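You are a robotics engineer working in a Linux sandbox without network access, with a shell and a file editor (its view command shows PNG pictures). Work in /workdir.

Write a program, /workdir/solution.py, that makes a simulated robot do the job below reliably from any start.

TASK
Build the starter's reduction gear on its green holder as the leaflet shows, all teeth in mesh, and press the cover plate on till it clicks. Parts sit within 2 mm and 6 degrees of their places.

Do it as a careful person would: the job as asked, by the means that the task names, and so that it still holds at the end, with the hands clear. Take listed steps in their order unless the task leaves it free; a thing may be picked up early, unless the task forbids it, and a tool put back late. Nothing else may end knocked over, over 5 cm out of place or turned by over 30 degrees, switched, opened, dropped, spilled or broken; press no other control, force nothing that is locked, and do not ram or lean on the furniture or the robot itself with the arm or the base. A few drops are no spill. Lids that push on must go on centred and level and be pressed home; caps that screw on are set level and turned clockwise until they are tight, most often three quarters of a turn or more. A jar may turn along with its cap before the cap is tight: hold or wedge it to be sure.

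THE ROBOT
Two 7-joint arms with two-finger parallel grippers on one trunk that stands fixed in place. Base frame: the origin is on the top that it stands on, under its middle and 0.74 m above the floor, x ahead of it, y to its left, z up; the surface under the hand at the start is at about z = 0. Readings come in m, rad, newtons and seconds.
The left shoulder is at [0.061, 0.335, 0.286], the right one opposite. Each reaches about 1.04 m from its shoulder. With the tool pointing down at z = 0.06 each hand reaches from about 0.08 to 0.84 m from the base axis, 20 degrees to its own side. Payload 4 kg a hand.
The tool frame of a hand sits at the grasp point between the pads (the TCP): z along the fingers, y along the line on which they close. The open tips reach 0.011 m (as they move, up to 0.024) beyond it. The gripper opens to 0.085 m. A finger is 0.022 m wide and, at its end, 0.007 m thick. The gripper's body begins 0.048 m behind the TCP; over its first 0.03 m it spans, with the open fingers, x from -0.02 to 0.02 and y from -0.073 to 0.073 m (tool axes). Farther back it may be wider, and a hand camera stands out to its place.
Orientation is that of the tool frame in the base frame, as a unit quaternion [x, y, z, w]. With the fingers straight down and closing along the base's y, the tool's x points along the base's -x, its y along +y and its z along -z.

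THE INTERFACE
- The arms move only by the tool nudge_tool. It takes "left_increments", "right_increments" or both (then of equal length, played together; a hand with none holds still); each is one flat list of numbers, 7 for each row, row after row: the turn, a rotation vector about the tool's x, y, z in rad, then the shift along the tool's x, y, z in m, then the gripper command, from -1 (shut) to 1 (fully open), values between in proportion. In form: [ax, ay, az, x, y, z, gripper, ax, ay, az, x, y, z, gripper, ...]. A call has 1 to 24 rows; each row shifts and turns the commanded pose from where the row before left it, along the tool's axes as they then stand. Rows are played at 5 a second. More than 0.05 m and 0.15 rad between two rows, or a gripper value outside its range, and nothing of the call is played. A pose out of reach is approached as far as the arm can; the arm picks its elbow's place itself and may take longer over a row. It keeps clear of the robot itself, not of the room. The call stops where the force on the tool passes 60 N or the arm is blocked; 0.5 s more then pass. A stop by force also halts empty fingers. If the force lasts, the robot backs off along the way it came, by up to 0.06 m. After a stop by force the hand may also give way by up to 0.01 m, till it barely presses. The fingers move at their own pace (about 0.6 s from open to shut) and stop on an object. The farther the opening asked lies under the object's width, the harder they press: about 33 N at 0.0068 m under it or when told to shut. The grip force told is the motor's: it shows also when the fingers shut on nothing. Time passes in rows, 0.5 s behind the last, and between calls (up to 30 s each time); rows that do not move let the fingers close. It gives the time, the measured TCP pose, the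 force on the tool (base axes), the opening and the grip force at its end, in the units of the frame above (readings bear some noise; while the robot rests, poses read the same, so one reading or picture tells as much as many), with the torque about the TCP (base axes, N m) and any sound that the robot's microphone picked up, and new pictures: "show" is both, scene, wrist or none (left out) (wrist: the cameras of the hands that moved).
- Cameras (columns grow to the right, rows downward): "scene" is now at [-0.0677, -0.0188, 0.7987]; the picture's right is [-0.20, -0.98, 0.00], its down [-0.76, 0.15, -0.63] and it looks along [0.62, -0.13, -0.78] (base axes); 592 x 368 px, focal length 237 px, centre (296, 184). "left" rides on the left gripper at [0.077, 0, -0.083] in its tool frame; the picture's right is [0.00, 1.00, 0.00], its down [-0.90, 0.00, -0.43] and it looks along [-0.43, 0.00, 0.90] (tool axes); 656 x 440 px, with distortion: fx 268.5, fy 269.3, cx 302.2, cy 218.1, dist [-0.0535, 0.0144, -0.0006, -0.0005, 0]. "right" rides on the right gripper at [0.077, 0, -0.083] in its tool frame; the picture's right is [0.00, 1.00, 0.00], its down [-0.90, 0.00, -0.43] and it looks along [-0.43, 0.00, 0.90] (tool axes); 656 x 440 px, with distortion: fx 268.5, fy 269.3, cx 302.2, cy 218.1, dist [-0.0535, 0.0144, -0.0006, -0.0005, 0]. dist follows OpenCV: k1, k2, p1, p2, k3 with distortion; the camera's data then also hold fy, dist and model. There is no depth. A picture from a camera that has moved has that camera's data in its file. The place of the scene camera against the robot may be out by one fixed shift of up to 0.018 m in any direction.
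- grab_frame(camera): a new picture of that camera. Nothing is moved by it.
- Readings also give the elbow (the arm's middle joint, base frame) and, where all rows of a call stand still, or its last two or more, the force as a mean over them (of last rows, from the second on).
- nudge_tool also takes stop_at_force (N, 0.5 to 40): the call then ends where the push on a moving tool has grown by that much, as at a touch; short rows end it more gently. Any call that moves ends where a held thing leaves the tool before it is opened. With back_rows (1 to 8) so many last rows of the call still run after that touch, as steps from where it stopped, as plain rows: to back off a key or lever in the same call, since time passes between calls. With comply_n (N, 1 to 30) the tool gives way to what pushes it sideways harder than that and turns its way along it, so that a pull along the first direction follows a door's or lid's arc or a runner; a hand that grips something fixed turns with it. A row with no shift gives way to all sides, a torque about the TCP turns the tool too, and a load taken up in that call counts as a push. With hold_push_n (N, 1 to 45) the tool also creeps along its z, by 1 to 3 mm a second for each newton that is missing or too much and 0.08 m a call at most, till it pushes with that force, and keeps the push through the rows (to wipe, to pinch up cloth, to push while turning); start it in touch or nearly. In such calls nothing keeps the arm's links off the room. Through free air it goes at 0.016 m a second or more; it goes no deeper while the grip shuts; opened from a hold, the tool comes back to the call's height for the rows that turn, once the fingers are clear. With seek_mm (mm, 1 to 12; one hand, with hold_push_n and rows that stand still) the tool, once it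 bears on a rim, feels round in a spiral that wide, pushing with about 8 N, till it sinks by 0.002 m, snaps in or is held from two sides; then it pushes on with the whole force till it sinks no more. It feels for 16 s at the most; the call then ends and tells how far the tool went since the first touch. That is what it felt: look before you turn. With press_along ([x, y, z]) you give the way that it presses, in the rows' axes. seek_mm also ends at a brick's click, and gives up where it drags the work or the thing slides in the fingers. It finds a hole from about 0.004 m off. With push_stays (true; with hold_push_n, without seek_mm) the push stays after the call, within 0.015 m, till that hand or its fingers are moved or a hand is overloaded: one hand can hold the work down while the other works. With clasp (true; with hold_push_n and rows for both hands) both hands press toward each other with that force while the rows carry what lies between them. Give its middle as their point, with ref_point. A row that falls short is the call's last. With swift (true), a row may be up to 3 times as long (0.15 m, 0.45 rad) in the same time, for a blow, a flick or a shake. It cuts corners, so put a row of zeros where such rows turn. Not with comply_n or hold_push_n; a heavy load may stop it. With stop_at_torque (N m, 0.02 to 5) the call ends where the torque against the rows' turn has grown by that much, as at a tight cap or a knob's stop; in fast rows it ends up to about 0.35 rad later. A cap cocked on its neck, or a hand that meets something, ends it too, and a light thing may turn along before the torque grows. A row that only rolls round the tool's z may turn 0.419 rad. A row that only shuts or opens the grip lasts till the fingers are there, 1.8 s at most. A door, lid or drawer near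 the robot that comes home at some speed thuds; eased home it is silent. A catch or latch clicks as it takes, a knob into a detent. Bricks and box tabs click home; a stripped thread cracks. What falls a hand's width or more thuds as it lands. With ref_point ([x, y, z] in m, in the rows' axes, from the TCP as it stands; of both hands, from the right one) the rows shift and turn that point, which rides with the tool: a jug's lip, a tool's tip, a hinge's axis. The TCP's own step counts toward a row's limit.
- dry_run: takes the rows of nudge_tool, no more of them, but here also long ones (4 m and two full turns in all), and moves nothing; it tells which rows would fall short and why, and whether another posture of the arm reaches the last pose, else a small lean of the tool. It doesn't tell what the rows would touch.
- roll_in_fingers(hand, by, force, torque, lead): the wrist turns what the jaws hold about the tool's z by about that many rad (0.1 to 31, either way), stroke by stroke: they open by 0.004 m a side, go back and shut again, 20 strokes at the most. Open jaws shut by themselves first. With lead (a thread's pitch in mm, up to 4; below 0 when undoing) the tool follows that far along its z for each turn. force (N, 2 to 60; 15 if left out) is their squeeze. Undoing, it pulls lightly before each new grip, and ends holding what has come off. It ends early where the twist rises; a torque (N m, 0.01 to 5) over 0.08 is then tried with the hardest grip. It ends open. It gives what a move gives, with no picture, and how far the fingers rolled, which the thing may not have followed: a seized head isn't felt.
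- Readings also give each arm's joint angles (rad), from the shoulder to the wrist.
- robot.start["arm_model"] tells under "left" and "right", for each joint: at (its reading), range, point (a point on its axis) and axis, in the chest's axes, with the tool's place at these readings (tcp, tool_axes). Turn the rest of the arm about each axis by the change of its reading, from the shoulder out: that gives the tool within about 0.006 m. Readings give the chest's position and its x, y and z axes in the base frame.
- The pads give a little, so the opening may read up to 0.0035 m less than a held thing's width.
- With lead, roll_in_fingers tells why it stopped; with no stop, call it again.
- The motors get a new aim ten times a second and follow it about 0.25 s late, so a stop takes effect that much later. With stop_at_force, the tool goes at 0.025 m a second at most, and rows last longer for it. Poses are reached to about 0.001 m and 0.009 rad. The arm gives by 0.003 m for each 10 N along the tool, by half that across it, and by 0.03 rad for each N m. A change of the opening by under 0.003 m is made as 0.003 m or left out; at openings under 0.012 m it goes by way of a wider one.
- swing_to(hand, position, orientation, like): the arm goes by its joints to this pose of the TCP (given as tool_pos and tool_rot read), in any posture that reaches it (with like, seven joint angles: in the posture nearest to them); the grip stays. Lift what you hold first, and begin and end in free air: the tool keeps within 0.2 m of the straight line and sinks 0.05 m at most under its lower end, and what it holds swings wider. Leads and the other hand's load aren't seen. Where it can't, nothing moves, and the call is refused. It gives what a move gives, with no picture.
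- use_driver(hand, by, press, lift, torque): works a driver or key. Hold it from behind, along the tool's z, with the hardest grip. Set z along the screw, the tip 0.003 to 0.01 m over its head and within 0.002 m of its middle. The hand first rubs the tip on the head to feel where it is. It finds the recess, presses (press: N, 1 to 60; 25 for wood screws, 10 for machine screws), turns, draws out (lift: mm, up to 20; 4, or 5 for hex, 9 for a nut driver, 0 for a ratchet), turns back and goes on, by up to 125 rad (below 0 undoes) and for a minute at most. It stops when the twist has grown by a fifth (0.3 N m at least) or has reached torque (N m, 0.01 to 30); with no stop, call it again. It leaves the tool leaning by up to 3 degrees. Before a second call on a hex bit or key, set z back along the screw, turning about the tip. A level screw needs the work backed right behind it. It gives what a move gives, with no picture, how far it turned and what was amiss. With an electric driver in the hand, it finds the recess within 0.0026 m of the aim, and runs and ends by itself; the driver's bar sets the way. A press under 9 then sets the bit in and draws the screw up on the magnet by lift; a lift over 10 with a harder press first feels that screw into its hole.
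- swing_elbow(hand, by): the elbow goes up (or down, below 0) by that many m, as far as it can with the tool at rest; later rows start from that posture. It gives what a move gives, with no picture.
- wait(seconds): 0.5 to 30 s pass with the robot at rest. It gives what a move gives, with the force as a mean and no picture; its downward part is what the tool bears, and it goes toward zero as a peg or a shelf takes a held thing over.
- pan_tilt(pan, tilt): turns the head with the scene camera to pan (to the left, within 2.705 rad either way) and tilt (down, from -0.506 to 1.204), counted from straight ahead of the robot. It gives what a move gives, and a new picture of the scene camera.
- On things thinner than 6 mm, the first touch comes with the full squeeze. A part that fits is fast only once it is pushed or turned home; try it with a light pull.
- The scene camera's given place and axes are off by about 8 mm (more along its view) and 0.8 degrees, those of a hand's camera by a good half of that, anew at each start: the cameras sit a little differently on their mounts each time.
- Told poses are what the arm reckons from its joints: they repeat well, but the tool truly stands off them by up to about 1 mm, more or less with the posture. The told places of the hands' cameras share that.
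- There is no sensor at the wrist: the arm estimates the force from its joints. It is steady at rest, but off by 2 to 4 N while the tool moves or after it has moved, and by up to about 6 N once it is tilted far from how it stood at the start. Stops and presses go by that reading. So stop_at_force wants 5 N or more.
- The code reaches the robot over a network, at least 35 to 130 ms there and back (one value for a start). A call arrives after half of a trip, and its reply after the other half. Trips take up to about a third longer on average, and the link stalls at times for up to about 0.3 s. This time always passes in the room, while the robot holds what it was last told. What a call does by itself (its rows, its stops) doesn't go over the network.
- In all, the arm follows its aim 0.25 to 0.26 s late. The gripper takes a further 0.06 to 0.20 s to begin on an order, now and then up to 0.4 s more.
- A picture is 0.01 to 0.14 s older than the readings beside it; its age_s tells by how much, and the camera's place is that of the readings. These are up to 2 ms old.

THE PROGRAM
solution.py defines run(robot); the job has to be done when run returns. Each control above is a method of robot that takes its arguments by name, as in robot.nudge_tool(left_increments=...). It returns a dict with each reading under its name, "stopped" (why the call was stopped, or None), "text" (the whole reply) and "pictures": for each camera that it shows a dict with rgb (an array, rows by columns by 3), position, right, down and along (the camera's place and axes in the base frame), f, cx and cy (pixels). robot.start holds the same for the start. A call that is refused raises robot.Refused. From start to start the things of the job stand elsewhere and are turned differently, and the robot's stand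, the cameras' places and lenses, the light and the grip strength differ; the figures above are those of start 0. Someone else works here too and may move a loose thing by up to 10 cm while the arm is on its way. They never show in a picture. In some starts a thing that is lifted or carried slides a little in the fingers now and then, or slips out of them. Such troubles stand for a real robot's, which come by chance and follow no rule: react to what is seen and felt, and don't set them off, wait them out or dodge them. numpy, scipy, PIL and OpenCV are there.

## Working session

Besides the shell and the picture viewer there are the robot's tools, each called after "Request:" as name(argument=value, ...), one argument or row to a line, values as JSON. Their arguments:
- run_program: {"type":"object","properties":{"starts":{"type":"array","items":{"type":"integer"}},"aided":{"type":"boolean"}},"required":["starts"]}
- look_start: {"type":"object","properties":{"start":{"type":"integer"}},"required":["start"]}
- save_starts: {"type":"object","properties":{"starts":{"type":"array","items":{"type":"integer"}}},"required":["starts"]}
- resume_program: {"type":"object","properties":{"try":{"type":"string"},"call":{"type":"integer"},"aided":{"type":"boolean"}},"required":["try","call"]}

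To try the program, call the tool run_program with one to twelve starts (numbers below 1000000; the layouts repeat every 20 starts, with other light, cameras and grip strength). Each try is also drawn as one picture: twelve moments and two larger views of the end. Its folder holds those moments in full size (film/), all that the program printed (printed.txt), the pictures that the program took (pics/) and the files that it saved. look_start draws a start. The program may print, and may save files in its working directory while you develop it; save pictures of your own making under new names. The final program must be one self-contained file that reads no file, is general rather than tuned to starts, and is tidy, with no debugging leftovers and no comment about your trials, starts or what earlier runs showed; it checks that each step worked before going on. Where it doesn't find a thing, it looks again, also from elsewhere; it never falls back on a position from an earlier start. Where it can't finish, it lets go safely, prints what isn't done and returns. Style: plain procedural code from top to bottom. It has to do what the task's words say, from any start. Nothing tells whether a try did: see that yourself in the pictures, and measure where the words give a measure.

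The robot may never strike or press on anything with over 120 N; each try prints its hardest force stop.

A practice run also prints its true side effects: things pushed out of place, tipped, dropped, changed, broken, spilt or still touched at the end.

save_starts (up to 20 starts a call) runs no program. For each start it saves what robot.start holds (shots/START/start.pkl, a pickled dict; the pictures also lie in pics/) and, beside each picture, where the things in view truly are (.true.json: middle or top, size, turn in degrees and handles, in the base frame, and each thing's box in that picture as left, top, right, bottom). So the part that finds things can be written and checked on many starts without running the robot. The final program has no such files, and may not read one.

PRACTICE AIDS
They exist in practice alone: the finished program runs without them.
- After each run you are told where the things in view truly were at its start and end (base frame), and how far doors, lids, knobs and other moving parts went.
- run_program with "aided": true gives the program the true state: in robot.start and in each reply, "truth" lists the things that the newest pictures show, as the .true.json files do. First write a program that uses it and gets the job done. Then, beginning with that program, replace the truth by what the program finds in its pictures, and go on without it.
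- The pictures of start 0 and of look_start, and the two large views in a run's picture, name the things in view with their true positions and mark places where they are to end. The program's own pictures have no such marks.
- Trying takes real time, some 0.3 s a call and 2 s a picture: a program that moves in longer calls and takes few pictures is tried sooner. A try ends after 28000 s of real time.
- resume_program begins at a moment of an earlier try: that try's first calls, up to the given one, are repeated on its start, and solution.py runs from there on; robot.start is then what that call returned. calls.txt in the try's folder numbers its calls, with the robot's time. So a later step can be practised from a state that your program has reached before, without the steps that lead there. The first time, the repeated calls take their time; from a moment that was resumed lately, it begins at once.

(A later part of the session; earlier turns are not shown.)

```bash
cd /workdir && ls && wc -l src/*.py dev/*.py
```

```text
ba.py
base0.py
build.sh
cal0.pkl
cal1_0.02.pkl
cal1_1e-06.pkl
cs.py
dev
dv.py
ex
lay.py
lg.sh
lib.py
m1.py
m2.py
m3.py
m4.py
m5.py
m6.py
m7.py
mk.sh
mod.py
off.py
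pics
pr.sh
resume.txt
rs.sh
runs
sheet.py
shots
solution.py
src
start0
sub.py
t1.py
t10.py
t11.py
t2.py
t3.py
t4.py
t5.py
t6.py
t7.py
t8.py
t9.py
tab.py
xb.py
xv.py
   24 src/10_head.py
   89 src/15_shapes.py
   93 src/17_parts.py
  137 src/20_motion.py
  175 src/30_vision.py
   78 src/35_room.py
   50 src/40_holder.py
  119 src/45_search.py
   98 src/50_survey.py
  163 src/60_pick.py
  121 src/70_seat.py
   29 src/90_run.py
   21 dev/drops.py
    6 dev/inhand.py
   70 dev/log.py
    8 dev/resume.py
    4 dev/stop.py
   31 dev/survey.py
 1316 total
```

```bash
cd /workdir && cat src/10_head.py src/15_shapes.py src/17_parts.py src/20_motion.py
```

```text
"""Builds the starter's reduction gear on its green holder and presses the cover plate on.

Lengths are in mm and angles in rad. A hand's pose is (x, y, z, yaw, pitch, roll); at zero
angles the fingers point down and close along y, and the camera rides on the -x side.
"""
import math

import cv2
import numpy as np
from scipy.optimize import least_squares
from scipy.spatial.transform import Rotation

TURN = 2 * math.pi
HANDS = ('left', 'right')
SIDE = {'left': 1, 'right': -1}
OTHER = {'left': 'right', 'right': 'left'}
SHOULDER = {'left': np.array([61.0, 335.0]), 'right': np.array([61.0, -335.0])}
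FINGERS_DOWN = np.diag([-1.0, 1.0, -1.0])
OPEN = 85.0
SKY = 135.0  # everything on the table but the leaflet is lower than this

state = {}


# ---------------------------------------------------------------- shapes
# An outline is a list of points on visible edges, each with the edge's direction.

def polar(radius, angle):
    return radius * np.array([math.cos(angle), math.sin(angle)])


def nearest(angle, to, period=TURN):
    return angle + period * round((to - angle) / period)


def arc(radius, z, count, centre=(0, 0), start=0.0, end=TURN):
    a = start + (np.arange(count) + 0.5) / count * (end - start)
    return np.c_[centre[0] + radius * np.cos(a), centre[1] + radius * np.sin(a), np.full(count, z),
                 -np.sin(a), np.cos(a), np.zeros(count)]


def spokes(radius, z, count):
    return arc(radius, z, count)[:, [0, 1, 2, 4, 3, 5]] * [1, 1, 1, 1, -1, 1]


def edge(a, b, count):
    a, b = np.array(a, float), np.array(b, float)
    share = (np.arange(count)[:, None] + 0.5) / count
    return np.c_[a + share * (b - a), np.tile((b - a) / np.linalg.norm(b - a), (count, 1))]


def oblong(x0, x1, half, z, count, corner):
    return np.vstack([edge((x, corner - half, z), (x, half - corner, z), count) for x in (x0, x1)]
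                     + [edge((x0 + corner, y, z), (x1 - corner, y, z), count) for y in (-half, half)])


def frame(place):
    """The matrix of a shift by (x, y, z) and a turn by (yaw, pitch, roll); left out angles are zero."""
    matrix = np.eye(4)
    matrix[:3, :3] = Rotation.from_euler('ZYX', np.r_[place[3:], 0, 0, 0][:3]).as_matrix()
    matrix[:3, 3] = place[:3]
    return matrix


def place_of(matrix):
    return np.r_[matrix[:3, 3], Rotation.from_matrix(matrix[:3, :3]).as_euler('ZYX')]


def moved(points, matrix):
    return points @ matrix[:3, :3].T + matrix[:3, 3]


def placed(outline, place):
    matrix = frame(place)
    return np.c_[moved(outline[:, :3], matrix), outline[:, 3:] @ matrix[:3, :3].T]


def turned(outline, yaw):
    return placed(outline, [0, 0, 0, yaw])


def walls(outline, bottom=0, step=6):
    """Points on the upright faces that go down from the outline."""
    return np.array([(x, y, z) for x, y, top in outline[:, :3]
                     for z in np.linspace(bottom, top, math.ceil((top - bottom) / step) + 1)])


def mirrored(*pieces):
    outline = np.vstack(pieces)
    return np.vstack([outline, outline * [1, -1, 1, 1, -1, 1]])


def threefold(*pieces):
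    return np.vstack([turned(np.vstack(pieces), k * TURN / 3) for k in range(3)])


def gripper_boxes(width):
    """Boxes (low corner, high corner) round the fingers, their links, the camera and the wrist, in tool axes."""
    tip, half = tip_reach(width), width / 2
    return np.array([[[-11.5, half, tip - 38], [11.5, half + 8, tip]],
                     [[-11.5, -half - 8, tip - 38], [11.5, -half, tip]],
                     [[-20, -half - 32, tip - 60], [20, half + 32, tip - 38]],
                     [[-20, -73, -100], [20, 73, tip - 60]],
                     [[-57, -45, -175], [100, 45, -82]],
                     [[-60, -60, -330], [60, 60, -175]]])


HOLDER = np.vstack([oblong(-50, 75, 60, 6, 16, 4), arc(30, 62, 48), arc(16.25, 60.3, 32)])
FINGERS = mirrored(edge((-11, 42.8, -21), (-11, 42.8, 7), 10), edge((-8, 42.8, 12.1), (8, 42.8, 12.1), 8),
                   edge((11, 44.25, -24), (11, 44.25, 8), 10), edge((11, 49.44, -24), (11, 49.44, 8), 10),
                   edge((11, 45.2, -25.5), (11, 48.4, -25.5), 5), edge((11, 45.2, 8.5), (11, 48.4, 8.5), 5))


# ---------------------------------------------------------------- the parts
# A tint is a range of (warmth, greenness, lightness), each counted from that of the table.

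GREY = (-0.8, -0.1, -0.25), (-0.17, 0.08, 2.0)
DARK = (-0.8, -0.1, -3.0), (-0.08, 0.08, -0.2)
BROWN = (0.08, -0.02, -0.6), (0.9, 0.14, 1.0)
WOOD = (-0.14, -0.06, -1.2), (0.4, 0.09, 0.7)
YELLOW = (-0.35, 0.07, -0.2), (0.9, 0.35, 2.0)

POCKET = mirrored(edge((47.3, 0, 44), (47.3, 6.6, 44), 3), edge((51.05, 0, 44), (51.05, 9, 44), 4),
                  edge((39.6, 8.3, 44), (46.3, 8.3, 44), 3), edge((42, 12.14, 44), (49, 12.14, 44), 4),
                  arc(42.05, 44, 12, start=0.33, end=TURN / 6), arc(35.4, 44, 12, start=0.16, end=TURN / 6))
CASE_RIM = turned(threefold(POCKET), TURN / 2)
EAR = np.vstack([arc(3.8, 22, 14, (56, 0)), arc(9, 22, 16, (56, 0), -1.3, 1.3),
                 mirrored(edge((49, 10.8, 22), (58, 8.8, 22), 6))])
RING = threefold(mirrored(arc(35, 14, 14, start=0.14, end=TURN / 6), edge((36, 3, 14), (45, 3, 14), 7),
                          edge((46, 0, 14), (46, 2, 14), 2)))
BUSH = np.vstack([arc(5.5, 11.5, 28), arc(3.2, 12, 16)])
BLOCK = np.vstack([oblong(-64.5, 64.5, 29.5, 63, 50, 3), arc(7, 63, 25, (40, 0)), arc(7, 63, 25, (-40, 0))])
PIN = arc(2.4, 80, 12, (18.75, 0))

# Points on each thing's surface, in the axes in which it stands at the start.
BODY = {'case': walls(np.vstack([CASE_RIM[::2], EAR[::3]])),
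        'carrier': np.vstack([walls(arc(26, 66, 30), 60), walls(arc(6, 60, 6)), walls(threefold(PIN[::3]), 66)]),
        'damper': walls(oblong(-4, 4, 8, 14, 3, 0)),
        'ring': walls(RING[::2]),
        'bush': walls(arc(5.5, 12, 8)),
        'planet': walls(arc(12.5, 12, 16)),
        'sun': np.vstack([walls(arc(6, 101, 8), 59), walls(arc(9, 76, 10), 63)]),
        'cover': walls(np.vstack([arc(42, 3, 48), arc(16, 13, 18)])),
        'block': walls(BLOCK[::2]),
        'holder': walls(np.vstack([oblong(-50, 75, 60, 8, 18, 0), arc(30, 62, 30), arc(6, 80, 6, (56, 0))])),
        'leaflet': np.array([(0.7 * z, y, z) for y in range(-220, 221, 11) for z in range(0, 271, 9)]),
        'robot': walls(np.vstack([arc(56, 30, 36, (-8, 0)), arc(40, 700, 20, (-20, 0)),
                                  *(arc(46, 330, 24, SHOULDER[hand]) for hand in HANDS)]), step=15),
        'wall': np.array([(400, y, z) for y in range(-900, 901, 36) for z in range(0, 750, 36)])}

# Edges that a picture of the gear shows only when the part is at home.
MARKS = {'case': CASE_RIM, 'carrier': arc(25.6, 66, 60), 'damper': mirrored(edge((-2.5, 3.6, 13), (2.5, 3.6, 13), 8)),
         'ring': spokes(30, 13.5, 100), 'bush': arc(5.5, 11.5, 28), 'planet': spokes(11, 11.5, 50),
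         'sun': arc(5.5, 101, 36), 'cover': arc(16, 13, 40)}

# In the order of the leaflet. count: how many there are; seat: the height of the part's axes when it is home;
# entry: how far above that it first meets the others; drop: how far above it is let go, at the least;
# lean: how far the hand may lean to put it in; top, tips, press: where, how far open and with which forces
# the fingers press it home.
PARTS = {kind: dict(zip(('count', 'seat', 'entry', 'drop', 'lean', 'top', 'tips', 'press'), row)) for kind, *row in (
    ('case', 1, 48, 18, 1.5, 0.05, 92, 70, (12, 25)),
    ('carrier', 1, 11, 60, 20, 0.95, 77, 0, (15,)),
    ('damper', 3, 78, 14, 4, 0.05, 92, 0, (15,)),
    ('ring', 1, 78, 14, 4, 0.05, 92, 58, (15,)),
    ('bush', 3, 77, 14, 4, 0.05, 91.5, 0, (15,)),
    ('planet', 3, 77, 15, 4, 0.05, 91.5, 0, (15,)),
    ('sun', 1, 14, 13, 5.5, 0.95, 115, 0, (15,)),
    ('cover', 1, 92, 24, 5, 0.05, 105, 18, (15, 25, 35, 45)))}
RIM = 92.0  # the height of the case's rim on the holder


def form(kind, outline, period, tint, level, face, around, grips=(), width=0.0, bite=0.0, origin=(0, 0, 0), tilt=0.0):
    """One way in which a thing rests, in axes that stand level on the table.

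    period: the turn after which it looks the same; level, face, around: the height and the radii at which its tint
    is, and is not, to be seen; grips: (x, y, z, yaw) where the fingers take it, at this width and with their tips
    this far (bite) beyond; origin: the place of the axes in which it stands; tilt: how far it may lean.
    """
    return {'kind': kind, 'outline': np.vstack(outline), 'period': period, 'tint': tint, 'level': level, 'face': face,
            'around': around, 'grips': grips, 'width': width, 'bite': bite, 'origin': origin, 'tilt': tilt}


def all_round(z, count=18, first=0.0):
    return [(0, 0, z, first + k * TURN / count) for k in range(count)]


WALL_GRIPS = [(*polar(37.8, k * TURN / 3 + by), 44, k * TURN / 3 + by + side * TURN / 4)
              for k in range(3) for by in (-0.3, 0, 0.3) for side in (-1, 1)]
CARRIER_LIES = (-49, 0, 5.7, 0, 1.25)
FORMS = [
    form('case', [CASE_RIM, EAR, arc(14, 22, 30)], TURN, GREY, 44, (24, 38.5), 70, WALL_GRIPS, 8.0, 11),
    form('carrier', [arc(25.6, 66, 70), arc(3.3, 66, 12), threefold(PIN)], TURN / 3, GREY, 66, (10, 22), 36,
         all_round(63), 51.6, 4.5, tilt=0.1),
    form('carrier', [mirrored(edge((-47, 6, 6.3), (2, 6, 22.5), 14)), edge((-49.5, -4, 11), (-49.5, 4, 11), 6),
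                     placed(np.vstack([arc(25.7, 60, 24, start=1.4, end=4.9), arc(25.7, 66, 44),
                                       mirrored(edge((0, 26, 60.5), (0, 26, 65.5), 9))]), CARRIER_LIES)],
         TURN, GREY, 22, (1, 4), 62, [(10.8, 0, 25.6, yaw) for yaw in (0, TURN / 2)], 51.6, 8, CARRIER_LIES),
    form('damper', [oblong(-4, 4, 8, 14, 8, 0.8)], TURN / 2, DARK, 12, (1, 3), 15, all_round(14, 2, TURN / 4), 8.2, 5.5),
    form('ring', [RING], TURN / 3, GREY, 14, (32,), 19, all_round(14, 6), 70.3, 5.5),
    form('bush', [BUSH], 0, BROWN, 11, (4.4,), 10, all_round(12), 11.0, 4.8),
    form('planet', [arc(5.6, 12, 36)], 0, GREY, 12, (7.5, 9.5), 18, all_round(12), 24.3, 4.8),
    form('sun', [arc(4.4, 101, 24), arc(6, 100, 36)], 0, GREY, 101, (2, 4), 15, all_round(101), 11.7, 16),
    form('cover', [arc(42, 3, 80), arc(8, 13, 24)], 0, YELLOW, 4, (22, 36), 50, all_round(13), 32.0, 7.5)]
STANDING = {shape['kind']: shape for shape in reversed(FORMS)}


# ---------------------------------------------------------------- moving the hands

def pose(x, y, z, yaw=0.0, pitch=0.0, roll=0.0):
    return np.array([x, y, z, yaw, pitch, roll], float)


def axes_of(q):
    return Rotation.from_euler('ZYX', q[3:]).as_matrix() @ FINGERS_DOWN


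def raised(q, by):
    return q + pose(0, 0, by)


def at_height(q, z):
    return raised(q, z - q[2])


def tip_reach(width):
    """How far the finger tips stand beyond the grasp point at this opening."""
    return math.sqrt(57.5 ** 2 - (37 - (OPEN - width) / 2) ** 2) - 33


def middle_yaw(hand, xy):
    """The yaw at which the wrist is half way through its range."""
    x, y = xy[:2] - SHOULDER[hand]
    return math.atan2(y, x) + SIDE[hand] * math.pi


def measured(hand):
    """The hand's pose as read, its yaw counted on through whole turns of the wrist."""
    reply = state['reply']
    turn = Rotation.from_quat(reply[hand + '_tool_rot']).as_matrix() @ FINGERS_DOWN
    q = np.r_[np.array(reply[hand + '_tool_pos']) * 1000, Rotation.from_matrix(turn).as_euler('ZYX')]
    q[3] = nearest(q[3], middle_yaw(hand, q) - SIDE[hand] * reply[hand + '_joint angles'][6])
    return q


def opening(hand):
    return state['reply'][hand + '_width'] * 1000


def stations(start, poses, step, turn):
    path = [start]
    for goal in poses:
        way = goal - path[-1]
        count = max(1, math.ceil(max(np.linalg.norm(way[:3]) / step, np.abs(way[3:]).sum() / turn)))
        path += list(np.linspace(path[-1], goal, count + 1)[1:])
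    return path


def increments(hand, path):
    grip = float(np.clip(2 * state['width'][hand] / OPEN - 1, -1, 1))
    rows = []
    for a, b in zip(path, path[1:]):
        back = axes_of(a).T
        rows += [*Rotation.from_matrix(back @ axes_of(b)).as_rotvec(), *(back @ (b - a)[:3] / 1000), grip]
    return {hand + '_increments': [float(value) for value in rows]}


def play(hand, path, **options):
    state['reply'] = state['robot'].nudge_tool(**increments(hand, path), **options)
    state['heard'] += ' ' + str(state['reply'].get('heard', ''))
    return state['reply']['stopped']


def move(hand, poses, step=45.0, show='none', **options):
    """Takes the hand through the poses and tells whether it came to the last of them."""
    ahead = stations(state['aim'][hand], poses, step, 0.14)[1:]
    retries = 2
    while ahead:
        part, ahead = ahead[:23], ahead[23:]
        stopped = play(hand, [state['aim'][hand], *part, part[-1]], show='none' if ahead else show, **options)
        here = measured(hand)
        miss = here - part[-1]
        if not stopped and np.abs(miss[:3]).max() < 2.5 and np.abs(miss[3:]).max() < 0.03:
            state['aim'][hand] = part[-1] + (0.3 if np.abs(miss).max() < 1.3 else 1) * miss
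            continue
        state['aim'][hand] = here
        if stopped or not retries:
            return False
        retries -= 1
        passed = int(np.argmin([np.linalg.norm((q - here) * pose(1, 1, 1, 300, 300, 300)) for q in part]))
        ahead = stations(here, part[passed:] + ahead, 45.01, 0.1401)[1:]
    return True


def lift_elbow(hand):
    """Brings the elbow back to the top of its swing, from which it drifts as the hand moves about."""
    shoulder, twist = state['reply'][hand + '_joint angles'][1:3]
    if abs(twist) > 0.7 and shoulder > 0.15 and state['aim'][hand][2] > SKY - 10:
        state['reply'] = state['robot'].swing_elbow(hand=hand, by=0.2)


def reachable(hand, poses):
    path = stations(state['aim'][hand], poses, 400.0, 1.6)
    try:
        return 'every row is in reach' in state['robot'].dry_run(**increments(hand, path))['text']
    except state['robot'].Refused:
        return False


def route(hand, goal, height):
    """Up to the height, across to above the goal and down to it; round the hand's own shoulder, if that is near."""
    start = state['aim'][hand]
    across = np.linspace(at_height(start, max(start[2], height)), at_height(goal, max(goal[2], height)), 7)
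    out = across[:, :2] - SHOULDER[hand]
    radius, bearing = np.linalg.norm(out, axis=1), np.arctan2(out[:, 1], out[:, 0])
    if radius.min() > min(280, radius[0], radius[-1]) - 5:
        return [across[0], across[-1], goal]
    across[:, :2] = SHOULDER[hand] + [polar(*place) for place in np.linspace((radius[0], bearing[0]),
                                                                             (radius[-1], bearing[-1]), 7)]
    return [*across, goal]


def set_fingers(hand, width, show='none'):
    state['width'][hand] = width
    play(hand, [state['aim'][hand]] * 3, show=show)


def trim(hand, goal, tolerance, lead=(0, 0, 0)):
    """Steps the hand about till the point that it leads (in its own axes) reads this close to where it should be."""
    for _ in range(4):
        miss = moved(np.array(lead), frame(goal)) - moved(np.array(lead), frame(measured(hand)))
        if np.hypot(*miss[:2]) < tolerance:
            return
        aim = goal + pose(*(0.3 * miss[:2]), 0)
        move(hand, [raised(aim, 2), aim])


def bear_down(hand, force, **options):
    """Pushes straight down with this force."""
    down = axes_of(state['aim'][hand]).T @ [0, 0, -1]
    play(hand, [state['aim'][hand]] * 7, hold_push_n=force, press_along=[float(part) for part in down], **options)
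    state['aim'][hand] = measured(hand)
```

```bash
cd /workdir && cat src/30_vision.py src/35_room.py src/40_holder.py src/45_search.py
```

```text
# ---------------------------------------------------------------- pictures

def picture(camera):
    """The newest picture of a camera, with the place from which it was taken."""
    view = dict(state['reply']['pictures'][camera], camera=camera)
    u, _, v = np.linalg.svd(np.stack([view['right'], view['down'], view['along']], axis=1))
    view['told'] = u @ v
    view['tones'] = cv2.GaussianBlur(16 * np.sqrt(view['rgb'].astype(np.float32) + 8), (0, 0), 0.6)
    if camera == 'scene':
        view.update(eye=np.array(view['position']) * 1000, axes=view['told'], fy=view['f'], dist=np.zeros(5),
                    clear=np.ones(view['rgb'].shape[:2], np.uint8))
        return view
    view.update(tool=measured(camera), width=opening(camera))
    return tinted(masked(mounted(view, state['mount'].get(camera))))


def mounted(view, mount):
    """The view with the camera's mount (a shift from the grasp point and a small turn) applied."""
    if mount is None:
        mount = np.r_[(np.array(view['position']) * 1000 - view['tool'][:3]) @ view['told'], 0, 0, 0]
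    return dict(view, mount=mount, eye=view['tool'][:3] + view['told'] @ mount[:3],
                axes=view['told'] @ Rotation.from_rotvec(mount[3:]).as_matrix())


def project(view, points):
    q = (points - view['eye']) @ view['axes']
    depth = np.maximum(q[..., 2], 0.45 * np.linalg.norm(q, axis=-1))
    x, y = q[..., 0] / depth, q[..., 1] / depth
    k1, k2, p1, p2, k3 = view['dist']
    r2 = x * x + y * y
    scale = 1 + r2 * (k1 + r2 * (k2 + r2 * k3))
    return np.stack([view['cx'] + view['f'] * (x * scale + 2 * p1 * x * y + p2 * (r2 + 2 * x * x)),
                     view['cy'] + view['fy'] * (y * scale + p1 * (r2 + 2 * y * y) + 2 * p2 * x * y)], axis=-1)


def in_base(outline, tool):
    turn = axes_of(tool)
    return np.c_[outline[:, :3] @ turn.T + tool[:3], outline[:, 3:] @ turn.T]


def masked(view):
    """Marks the pixels that the hand's own fingers, and what they hold, leave clear."""
    tip, half = tip_reach(view['width']), view['width'] / 2
    blocks = [[(x, side * y, z) for x in (-wide, wide) for y, z in corners] for side in (-1, 1) for wide, corners in (
        (11.5, [(half, tip + 0.5), (half + 8, tip + 0.5), (half, tip - 38), (half + 13, tip - 38)]),
        (20, [(half, tip - 39), (half + 28, tip - 39), (73, -70), (8, -70)]))]
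    blocks.append([(x, y, z) for x in (-25, 25) for y in (-38, 38) for z in (-48, -75)])
    clear = np.ones(view['rgb'].shape[:2], np.uint8)
    for block in blocks:
        pixels = project(view, np.array(block) @ axes_of(view['tool']).T + view['tool'][:3])
        cv2.fillConvexPoly(clear, cv2.convexHull(np.round(pixels).astype(np.int32)), 0)
    open_view = clear.copy()
    if state.get('held'):
        pixels = project(view, moved(load_points(), frame(view['tool'])))
        cv2.fillConvexPoly(clear, cv2.convexHull(np.round(pixels).astype(np.int32)), 0)
    return dict(view, clear=clear, past_fingers=open_view)


def sample(image, pixels, how=cv2.INTER_LINEAR):
    pixels = np.asarray(pixels, np.float32)
    if pixels.ndim == 2:
        return sample(image, pixels[None], how)[0]
    return cv2.remap(image, pixels[..., 0], pixels[..., 1], how)


def find_edges(view, outline, reach):
    """For each point of the outline: the nearby edge in the picture, its normal, and how distinct it is."""
    pixels = project(view, outline[:, :3])
    along = project(view, outline[:, :3] + 0.1 * outline[:, 3:]) - pixels
    along /= np.linalg.norm(along, axis=1, keepdims=True) + 1e-9
    normal = along[:, ::-1] * [1, -1]
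    steps = np.arange(-reach - 0.75, reach + 0.8, 0.25)
    across = pixels[:, None] + steps[:, None] * normal[:, None]
    profile = sum(sample(view['tones'], across + shift * along[:, None], cv2.INTER_CUBIC) for shift in (-0.8, 0, 0.8))
    slope = np.linalg.norm(profile[:, 4:] - profile[:, :-4], axis=2) / 3
    steps = steps[3:-3]
    peaks = (slope[:, 1:-1] >= slope[:, 2:]) & (slope[:, 1:-1] > slope[:, :-2])
    best = np.argmax(peaks * slope[:, 1:-1] * np.exp(-(steps / reach) ** 2), axis=1)
    each = np.arange(len(best))
    a, b, c = (slope[each, best + k] for k in range(3))
    offset = steps[best] + 0.25 * np.clip(0.5 * (a - c) / np.minimum(a - 2 * b + c, -1e-6), -1, 1)
    seen = sample(view['clear'], across[:, [0, -1]], cv2.INTER_NEAREST).min(axis=1) > 0
    return pixels + offset[:, None] * normal, normal, seen * peaks[each, best] * np.clip(b / 12, 0, 1), seen


def fit(scene, guess, spread, reaches=(3, 2, 1.5, 1.5)):
    """Adjusts the numbers till the outlines of scene(numbers), pairs of view and outline, lie on edges.

    The spread says how far each number may be from its guess. Gives the numbers, and the share of
    the outlines in sight that found its edges.
    """
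    guess, spread = np.array(guess, float), np.array(spread, float)
    shift = np.zeros(len(guess))

    def misses(shift):
        pairs = scene(guess + shift * spread)
        return np.concatenate([np.sum((project(view, outline[:, :3]) - pixels) * normal, axis=1)
                               for (view, outline), (pixels, normal, _, _) in zip(pairs, found)])

    def softened(shift):
        miss = 4 * weights * misses(shift) / reach
        return np.r_[reach / 4 * np.sign(miss) * np.sqrt(np.log1p(miss * miss)), 0.3 * shift]

    for reach in reaches:
        found = [find_edges(view, outline, reach) for view, outline in scene(guess + shift * spread)]
        weights = np.concatenate([edges[2] for edges in found])
        shift = least_squares(softened, shift, max_nfev=6).x
    in_sight = sum(edges[3].sum() for edges in found)
    return guess + shift * spread, np.sum(weights * np.exp(-misses(shift) ** 2)) / max(in_sight, 0.3 * len(weights))


def overhead(view, centre, half, z, cell, layer='tones'):
    """The level z of the picture as seen from above (x along the rows), and how well each cell is seen."""
    steps = np.arange(-half, half + cell / 2, cell)
    x, y = np.meshgrid(centre[0] + steps, centre[1] + steps, indexing='ij')
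    points = np.stack([x, y, np.full_like(x, z)], axis=-1)
    pixels = project(view, points)
    steep = (view['eye'][2] - z) / np.linalg.norm(points - view['eye'], axis=-1)
    ahead = (points - view['eye']) @ view['axes'][:, 2] > 0.5 * np.linalg.norm(points - view['eye'], axis=-1)
    seen = sample(cv2.erode(view['clear'], np.ones((7, 7), np.uint8), borderValue=0), pixels, cv2.INTER_NEAREST)
    return sample(view[layer], pixels), (seen * ahead * np.maximum(steep - 0.55, 0)).astype(np.float32), points


def tinted(view):
    """Adds each pixel's warmth, greenness and lightness, counted from those of the table about it."""
    red, green, blue = np.moveaxis(2 * np.log(view['tones']), -1, 0)
    tints = np.stack([red - blue, green - (red + blue) / 2, green], axis=-1)
    image, weight, _ = overhead(dict(view, tints=tints), view['eye'], 250, 0, 6, 'tints')
    table = image[(weight > 0) & (image[..., 0] > 0.15) & (image[..., 0] < 0.72) & (image[..., 1] < 0.1)]
    tints -= np.median(table, axis=0) if len(table) else np.float32([0.43, 0.03, 10.4])
    coarse = tints[::4, ::4]
    bare = (np.abs(coarse) < [0.17, 0.04, 0.5]).all(axis=2).astype(np.float32)
    drift = cv2.GaussianBlur(coarse * bare[..., None], (0, 0), 12) / (cv2.GaussianBlur(bare, (0, 0), 12) + 0.03)[..., None]
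    return dict(view, tints=tints - cv2.resize(drift, tints.shape[1::-1]))


def grain(image):
    """Edges as vectors that turn twice as fast as the edge does, of length 1 where it is distinct."""
    gx, gy = (cv2.Sobel(image, cv2.CV_32F, *order, scale=0.125) for order in ((0, 1), (1, 0)))
    xx, yy, xy = (gx * gx).sum(axis=2), (gy * gy).sum(axis=2), (gx * gy).sum(axis=2)
    return np.stack([xx - yy, 2 * xy], axis=-1) / (xx + yy + 25)[..., None]


def stencil(outline, cell):
    """The outline drawn on cells, in three layers: the two of its grain, and the plain count."""
    half = math.ceil(np.abs(outline[:, :2]).max() / cell) + 2
    kernel = np.zeros((2 * half + 1, 2 * half + 1, 3), np.float32)
    where = np.round(outline[:, :2] / cell).astype(int) + half
    tx, ty = outline[:, 3], outline[:, 4]
    np.add.at(kernel, (where[:, 0], where[:, 1]), np.c_[ty * ty - tx * tx, -2 * tx * ty, np.ones(len(outline))])
    return kernel / len(outline)


def match(views, outlines, centre, half, cell):
    """How well the best of the outlines, all on one level, fits at each cell round the centre, and which that is."""
    total = weights = 0
    for view in views:
        image, weight, points = overhead(view, centre, half, outlines[0][0, 2], cell)
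        total, weights = total + grain(image) * weight[..., None], weights + weight
    field = total / np.maximum(weights, 0.05)[..., None]
    scores = [sum(cv2.filter2D(field[..., k], -1, kernel[..., k], borderType=cv2.BORDER_CONSTANT) for k in range(2))
              for kernel in (stencil(outline, cell) for outline in outlines)]
    return np.max(scores, axis=0), np.argmax(scores, axis=0), points


def peak(score):
    return np.unravel_index(np.argmax(score), score.shape)


def best_cells(score, apart, least, count):
    top = score >= cv2.dilate(score, np.ones((2 * apart + 1, 2 * apart + 1), np.uint8))
    cells = np.argwhere(top & (score > least))
    return [tuple(cell) for cell in cells[np.argsort(-score[tuple(cells.T)])[:count]]]


# ---------------------------------------------------------------- keeping clear of things

def surface(thing):
    return moved(BODY[thing['form']['kind']], frame(thing['place']) @ frame(thing['form']['origin']))


def obstacles(but=None):
    fixed = [moved(BODY[name], frame(state[at])) for name, at in
             (('holder', 'holder'), ('wall', 'holder'), ('leaflet', 'leaflet'), ('block', 'block')) if at in state]
    things = [surface(thing) for thing in state['loose'] + state['built'] if thing is not but]
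    return np.vstack([BODY['robot'], *fixed, *things])


def hand_points(q, width):
    corners = [(box[i, 0], box[j, 1], box[k, 2]) for box in gripper_boxes(width) for i, j, k in np.ndindex(2, 2, 2)]
    return np.array(corners) @ axes_of(q).T + q[:3]


def room(poses, width, points, load=None):
    """The least gap between the points and the hand, with the points of its load, at any of the poses."""
    boxes = gripper_boxes(width)
    if load is not None:
        load = load @ FINGERS_DOWN
        boxes = np.concatenate([boxes, [[load.min(axis=0), load.max(axis=0)]]])
    least = 100.0
    for q in poses:
        near = (points[np.linalg.norm(points[:, :2] - q[:2], axis=1) < 150 + 330 * np.hypot(*q[4:])] - q[:3]) @ axes_of(q)
        gaps = np.maximum(np.maximum(boxes[:, :1] - near, near - boxes[:, 1:]), 0)
        least = min(least, np.linalg.norm(gaps, axis=2).min(initial=100), 10 * hand_points(q, width)[:, 2].min() - 10)
    return least


def load_points():
    """The held part's surface in the hand's axes, or None."""
    return state['held'] and surface(state['held'])


def wound(hand, q):
    return np.r_[q[:3], nearest(q[3], middle_yaw(hand, q)), q[4:]]


def strain(hand, q):
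    """How awkward the pose is for the arm: 0 in the middle of its range, 10 or more beyond it."""
    wrist = q[:3] - 310 * axes_of(q)[:, 2]
    stretch = np.linalg.norm(wrist - np.r_[SHOULDER[hand], 286])
    twist = abs(q[3] - middle_yaw(hand, q))
    if not 225 < stretch < 740 or twist > 3.0:
        return 10.0
    return max(0, 300 - stretch) / 40 + max(0, stretch - 600) / 60 + 2 * max(0, twist - 1.9) + 0.05 * twist


def go(hand, goal, height=SKY, but=None, show='none'):
    """Takes the hand to the goal by way of that height, if the way is free and in reach."""
    way = route(hand, goal, height)
    if strain(hand, goal) >= 10:
        return False
    if room(stations(way[0], way[1:], 30, 0.3), state['width'][hand], obstacles(but), load_points()) < 1:
        return False
    lift_elbow(hand)
    return reachable(hand, way) and move(hand, way, show=show)


def park(hand):
    """Swings the arm as far to its own side as there is room."""
    for turn in np.arange(1.3, -1.6, -0.3):
        for radius, z in ((390, 210), (330, 210), (280, 330)):
            xy = SHOULDER[hand] + polar(radius, state['holder'][3] + SIDE[hand] * turn)
            if go(hand, pose(*xy, z, middle_yaw(hand, xy) - SIDE[hand] * 1.2), z):
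                return


def take_turn(hand):
    """Gets the other arm out of the way of this one."""
    if state['at work'] != hand:
        park(OTHER[hand])
    state['at work'] = hand


# ---------------------------------------------------------------- the holder and the cameras' mounts

def spot_holder(view, centre, half):
    """The holder's place (x, y, z, yaw, pitch, roll) in one picture, and how sure that is."""
    image, weight, points = overhead(view, centre, half, 30, 4)
    green = (image[..., 1] - image[..., 0] > 0.06 * image[..., 1]) & (image[..., 1] > image[..., 2]) & (weight > 0)
    amount = cv2.GaussianBlur(green.astype(np.float32), (0, 0), 9)
    if amount.max() < 0.45:
        return None, 0.0
    score, _, points = match([view], [np.vstack([arc(30, 62, 90), arc(17, 62, 50)])], points[peak(amount)], 90, 1.5)
    near, yaws = points[peak(score)], np.arange(0, TURN, 0.04)
    score, best, points = match([view], [turned(oblong(-50, 75, 60, 6, 60, 2), yaw) for yaw in yaws], near, 120, 1.5)
    cell = peak(score * (np.linalg.norm(points[..., :2] - near[:2], axis=-1) < 5))
    return fit(lambda place: [(view, placed(HOLDER, place))], [*points[cell][:2], 0, yaws[best[cell]], 0, 0],
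               [5, 5, 5, 0.05, 0.01, 0.01], (5, 3, 2, 1.5))


def calibrate(hand, views):
    """Finds how the hand's camera sits, from pictures of the holder and of the hand's own fingers."""
    spotted = [(view, *spot_holder(view, state['holder'], 120)) for view in views]
    spotted = [(view, project(view, placed(HOLDER, place)[:, :3])) for view, place, sure in spotted if sure > 0.5]
    if len(spotted) < 4:
        return False
    guess = np.r_[np.mean([view['mount'] for view, _ in spotted], axis=0), state['holder'][:4]]
    spread = np.array([6, 6, 6, 0.012, 0.012, 0.012, 30, 30, 2, 0.1])

    def misses(shift):
        numbers = guess + shift * spread
        points = placed(HOLDER, numbers[6:])[:, :3]
        return np.concatenate([0.2 * (project(mounted(view, numbers[:6]), points) - pixels).ravel()
                               for view, pixels in spotted] + [shift])

    def scene(numbers, fingers):
        pairs, outline = [], placed(HOLDER, numbers[6:])
        for view, _ in spotted:
            view = mounted(view, numbers[:6])
            pairs.append((view, outline))
            if fingers:
                pairs.append((dict(view, clear=np.ones_like(view['clear'])), in_base(FINGERS, view['tool'])))
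        return pairs

    numbers = guess + least_squares(misses, np.zeros(10), loss='soft_l1').x * spread
    numbers, _ = fit(lambda numbers: scene(numbers, False), numbers, spread * [1, 1, 1, 1, 1, 1, 1, 1, 0.01, 1])
    numbers, sure = fit(lambda numbers: scene(numbers, True), numbers, spread, (4, 3, 2, 1.5))
    if sure < 0.5:
        return False
    state['mount'][hand], state['holder seen by'][hand] = numbers[:6], numbers[6:]
    return True


# ---------------------------------------------------------------- finding things in pictures

def tint_shares(views, tints, centre, half, z, cell):
    """For each cell of the level round the centre: how much the views agree that it has each of the tints."""
    total = weights = 0
    for view in views:
        masks = np.dstack([cv2.inRange(view['tints'], *tint) for tint in tints]).astype(np.float32) / 255
        image, weight, points = overhead(dict(view, masks=masks), centre, half, z, cell, 'masks')
        total, weights = total + np.moveaxis(np.atleast_3d(image), 2, 0) * weight ** 2, weights + weight ** 2
    return total / np.maximum(weights, 0.002), points


def along(share, outline, cell):
    return cv2.filter2D(share, -1, stencil(outline, cell)[..., 2], borderType=cv2.BORDER_CONSTANT)


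def find_leaflet(views):
    """Notes the middle of the leaflet's foot: a long line with white behind it and none before it."""
    (share,), points = tint_shares(views, [GREY], by_holder(190, 0), 340, 0, 2.5)
    near = np.linalg.norm(points[..., :2] - by_holder(190, 0), axis=-1) < 120
    best = 0.5
    for yaw in state['holder'][3] + np.arange(-0.2, 0.2, 0.02):
        behind, before = (along(share, turned(edge((x, -210, 0), (x, 210, 0), 200), yaw), 2.5) for x in (4, -4))
        score = (behind - before) * near
        if score.max() > best:
            best, state['leaflet'] = score.max(), np.r_[points[peak(score)], yaw]


def find_block(views):
    """Notes the place of the wooden block that holds the sun gear."""
    yaws, centre = np.arange(0, TURN / 2, 0.04), by_holder(-80, 0)
    score, best, points = match(views, [turned(BLOCK, yaw) for yaw in yaws], centre, 500, 2)
    (wood,), _ = tint_shares(views, [WOOD], centre, 500, 63, 2)
    score = score * (along(wood, arc(22, 0, 60), 2) > 0.5)
    if score.max() > 0.42:
        state['block'] = np.r_[points[peak(score)][:2], 0, yaws[best[peak(score)]]]


def may_stand(shape, xy):
    """Whether such a part could be at this spot: off the holder and the leaflet, and the sun only in its block."""
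    x, y, _ = moved(np.r_[xy, 0], np.linalg.inv(frame(state['leaflet'])))
    if shape is STANDING['sun'] and np.linalg.norm(state.get('block', xy)[:2] - xy) > 160:
        return False
    return np.linalg.norm(xy - state['holder'][:2]) > 54 and x < (0 if abs(y) < 230 else 150)


def patches(shape, views, centre, half):
    """Spots where the form's tint lies on wood as it would on the part, each with how much so, the likeliest first."""
    cell = 1.5 if half < 200 else 2.0
    (share, wood), points = tint_shares(views, [shape['tint'], WOOD], centre, half, shape['level'], cell)
    face, around = np.vstack([arc(radius, 0, 90) for radius in shape['face']]), arc(shape['around'], 0, 90)
    score = (along(share, face, cell) - along(share, around, cell)) * np.minimum(2 * along(wood, around, cell), 1)
    cells = best_cells(score, round(min(shape['around'], 30) / cell), 0.3, 80)
    return [(score[cell], points[cell][:2]) for cell in cells if may_stand(shape, points[cell][:2])][:12]


def sharpest(views, point):
    """The view that shows the point best, or None."""
    seeing = [view for view in views if overhead(view, point, 12, point[2], 12)[1].min() > 0]
    return min(seeing, key=lambda view: view['eye'][2] + 2 * np.linalg.norm(view['eye'][:2] - point[:2]), default=None)


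def flattened(outline, view, near, level):
    """The outline, if it stood near that spot, as the view throws it on the level."""
    scale = (view['eye'][2] - level) / (view['eye'][2] - outline[:, 2:3])
    under = view['eye'][:2] - near[:2]
    return np.c_[under + (outline[:, :2] - under) * scale, np.full(len(outline), level), outline[:, 3:]]


def refine(shape, views, place):
    """The form's place, fitted to the views, and how well it fits. It counts as upright unless it clearly leans."""
    def scene(place):
        return [(view, placed(shape['outline'], place)) for view in views]

    if shape['tilt']:
        place, sure = fit(scene, place, [3, 3, 1, 0.1, shape['tilt'], shape['tilt']])
        if np.hypot(*place[4:]) > 0.08:
            return place, sure
        top = moved(np.array([0, 0, shape['level']]), frame(place))
        place = pose(*top[:2], floor_of(views[0]['camera']), place[3])
    return fit(scene, place, [3, 3, 0.2 + 8 * shape['tilt'], 0.1 * bool(shape['period']), 0, 0])


def pin_down(shape, view, near):
    """The form's place close to a spot, and how well its outline fits there."""
    floor, size = floor_of(view['camera']), np.abs(shape['outline'][:, :2]).max()
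    cell, slack = min(max(size / 40, 0.5), 1.3), 4 + size / 2
    yaws = np.arange(0, shape['period'] or 0.01, min(0.12, 2 * cell / size))
    outlines = [flattened(placed(shape['outline'], [0, 0, floor, yaw]), view, near, shape['level'] + floor) for yaw in yaws]
    score, best, points = match([view], outlines, near, 1.2 * size + slack, cell)
    score = score * (np.linalg.norm(points[..., :2] - near, axis=-1) < slack)
    return max((refine(shape, [view], pose(*points[cell][:2], floor, yaws[best[cell]]))
                for cell in best_cells(score, 1, 0.7 * score.max() - 0.01, 3)), key=lambda found: found[1])


def search(kind, views, centre, half):
    """The things of this kind that the views show round the centre, the surest first."""
    found = []
    for shape in FORMS:
        for share, near in patches(shape, views, centre, half) if shape['kind'] == kind else ():
            view = sharpest(views, np.r_[near, shape['level']])
            if view and sum(thing['sure'] > 0.84 for thing in found) < PARTS[kind]['count']:
                place, sure = pin_down(shape, view, near)
                found.append({'form': shape, 'place': place, 'sure': sure * min(1, share / 0.75) ** 0.5})
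    found.sort(key=lambda thing: -thing['sure'])
    return [thing for k, thing in enumerate(found) if thing['sure'] > 0.45 and not listed(thing, found[:k])]


def listed(thing, things):
    return any(np.linalg.norm(other['place'][:2] - thing['place'][:2]) < 11 for other in things)


def tooth_angle(view, place):
    """The direction of one of a planet's 18 teeth."""
    circles = np.stack([placed(arc(radius, 11.5, 180), np.r_[place[:3], 0])[:, :3] for radius in (10.4, 10.9, 11.4)])
    shade = sample(view['tones'], project(view, circles), cv2.INTER_CUBIC)[..., 2].mean(axis=0)
    return np.angle(np.sum(shade * np.exp(18j * (np.arange(180) + 0.5) * TURN / 180))) / 18
```

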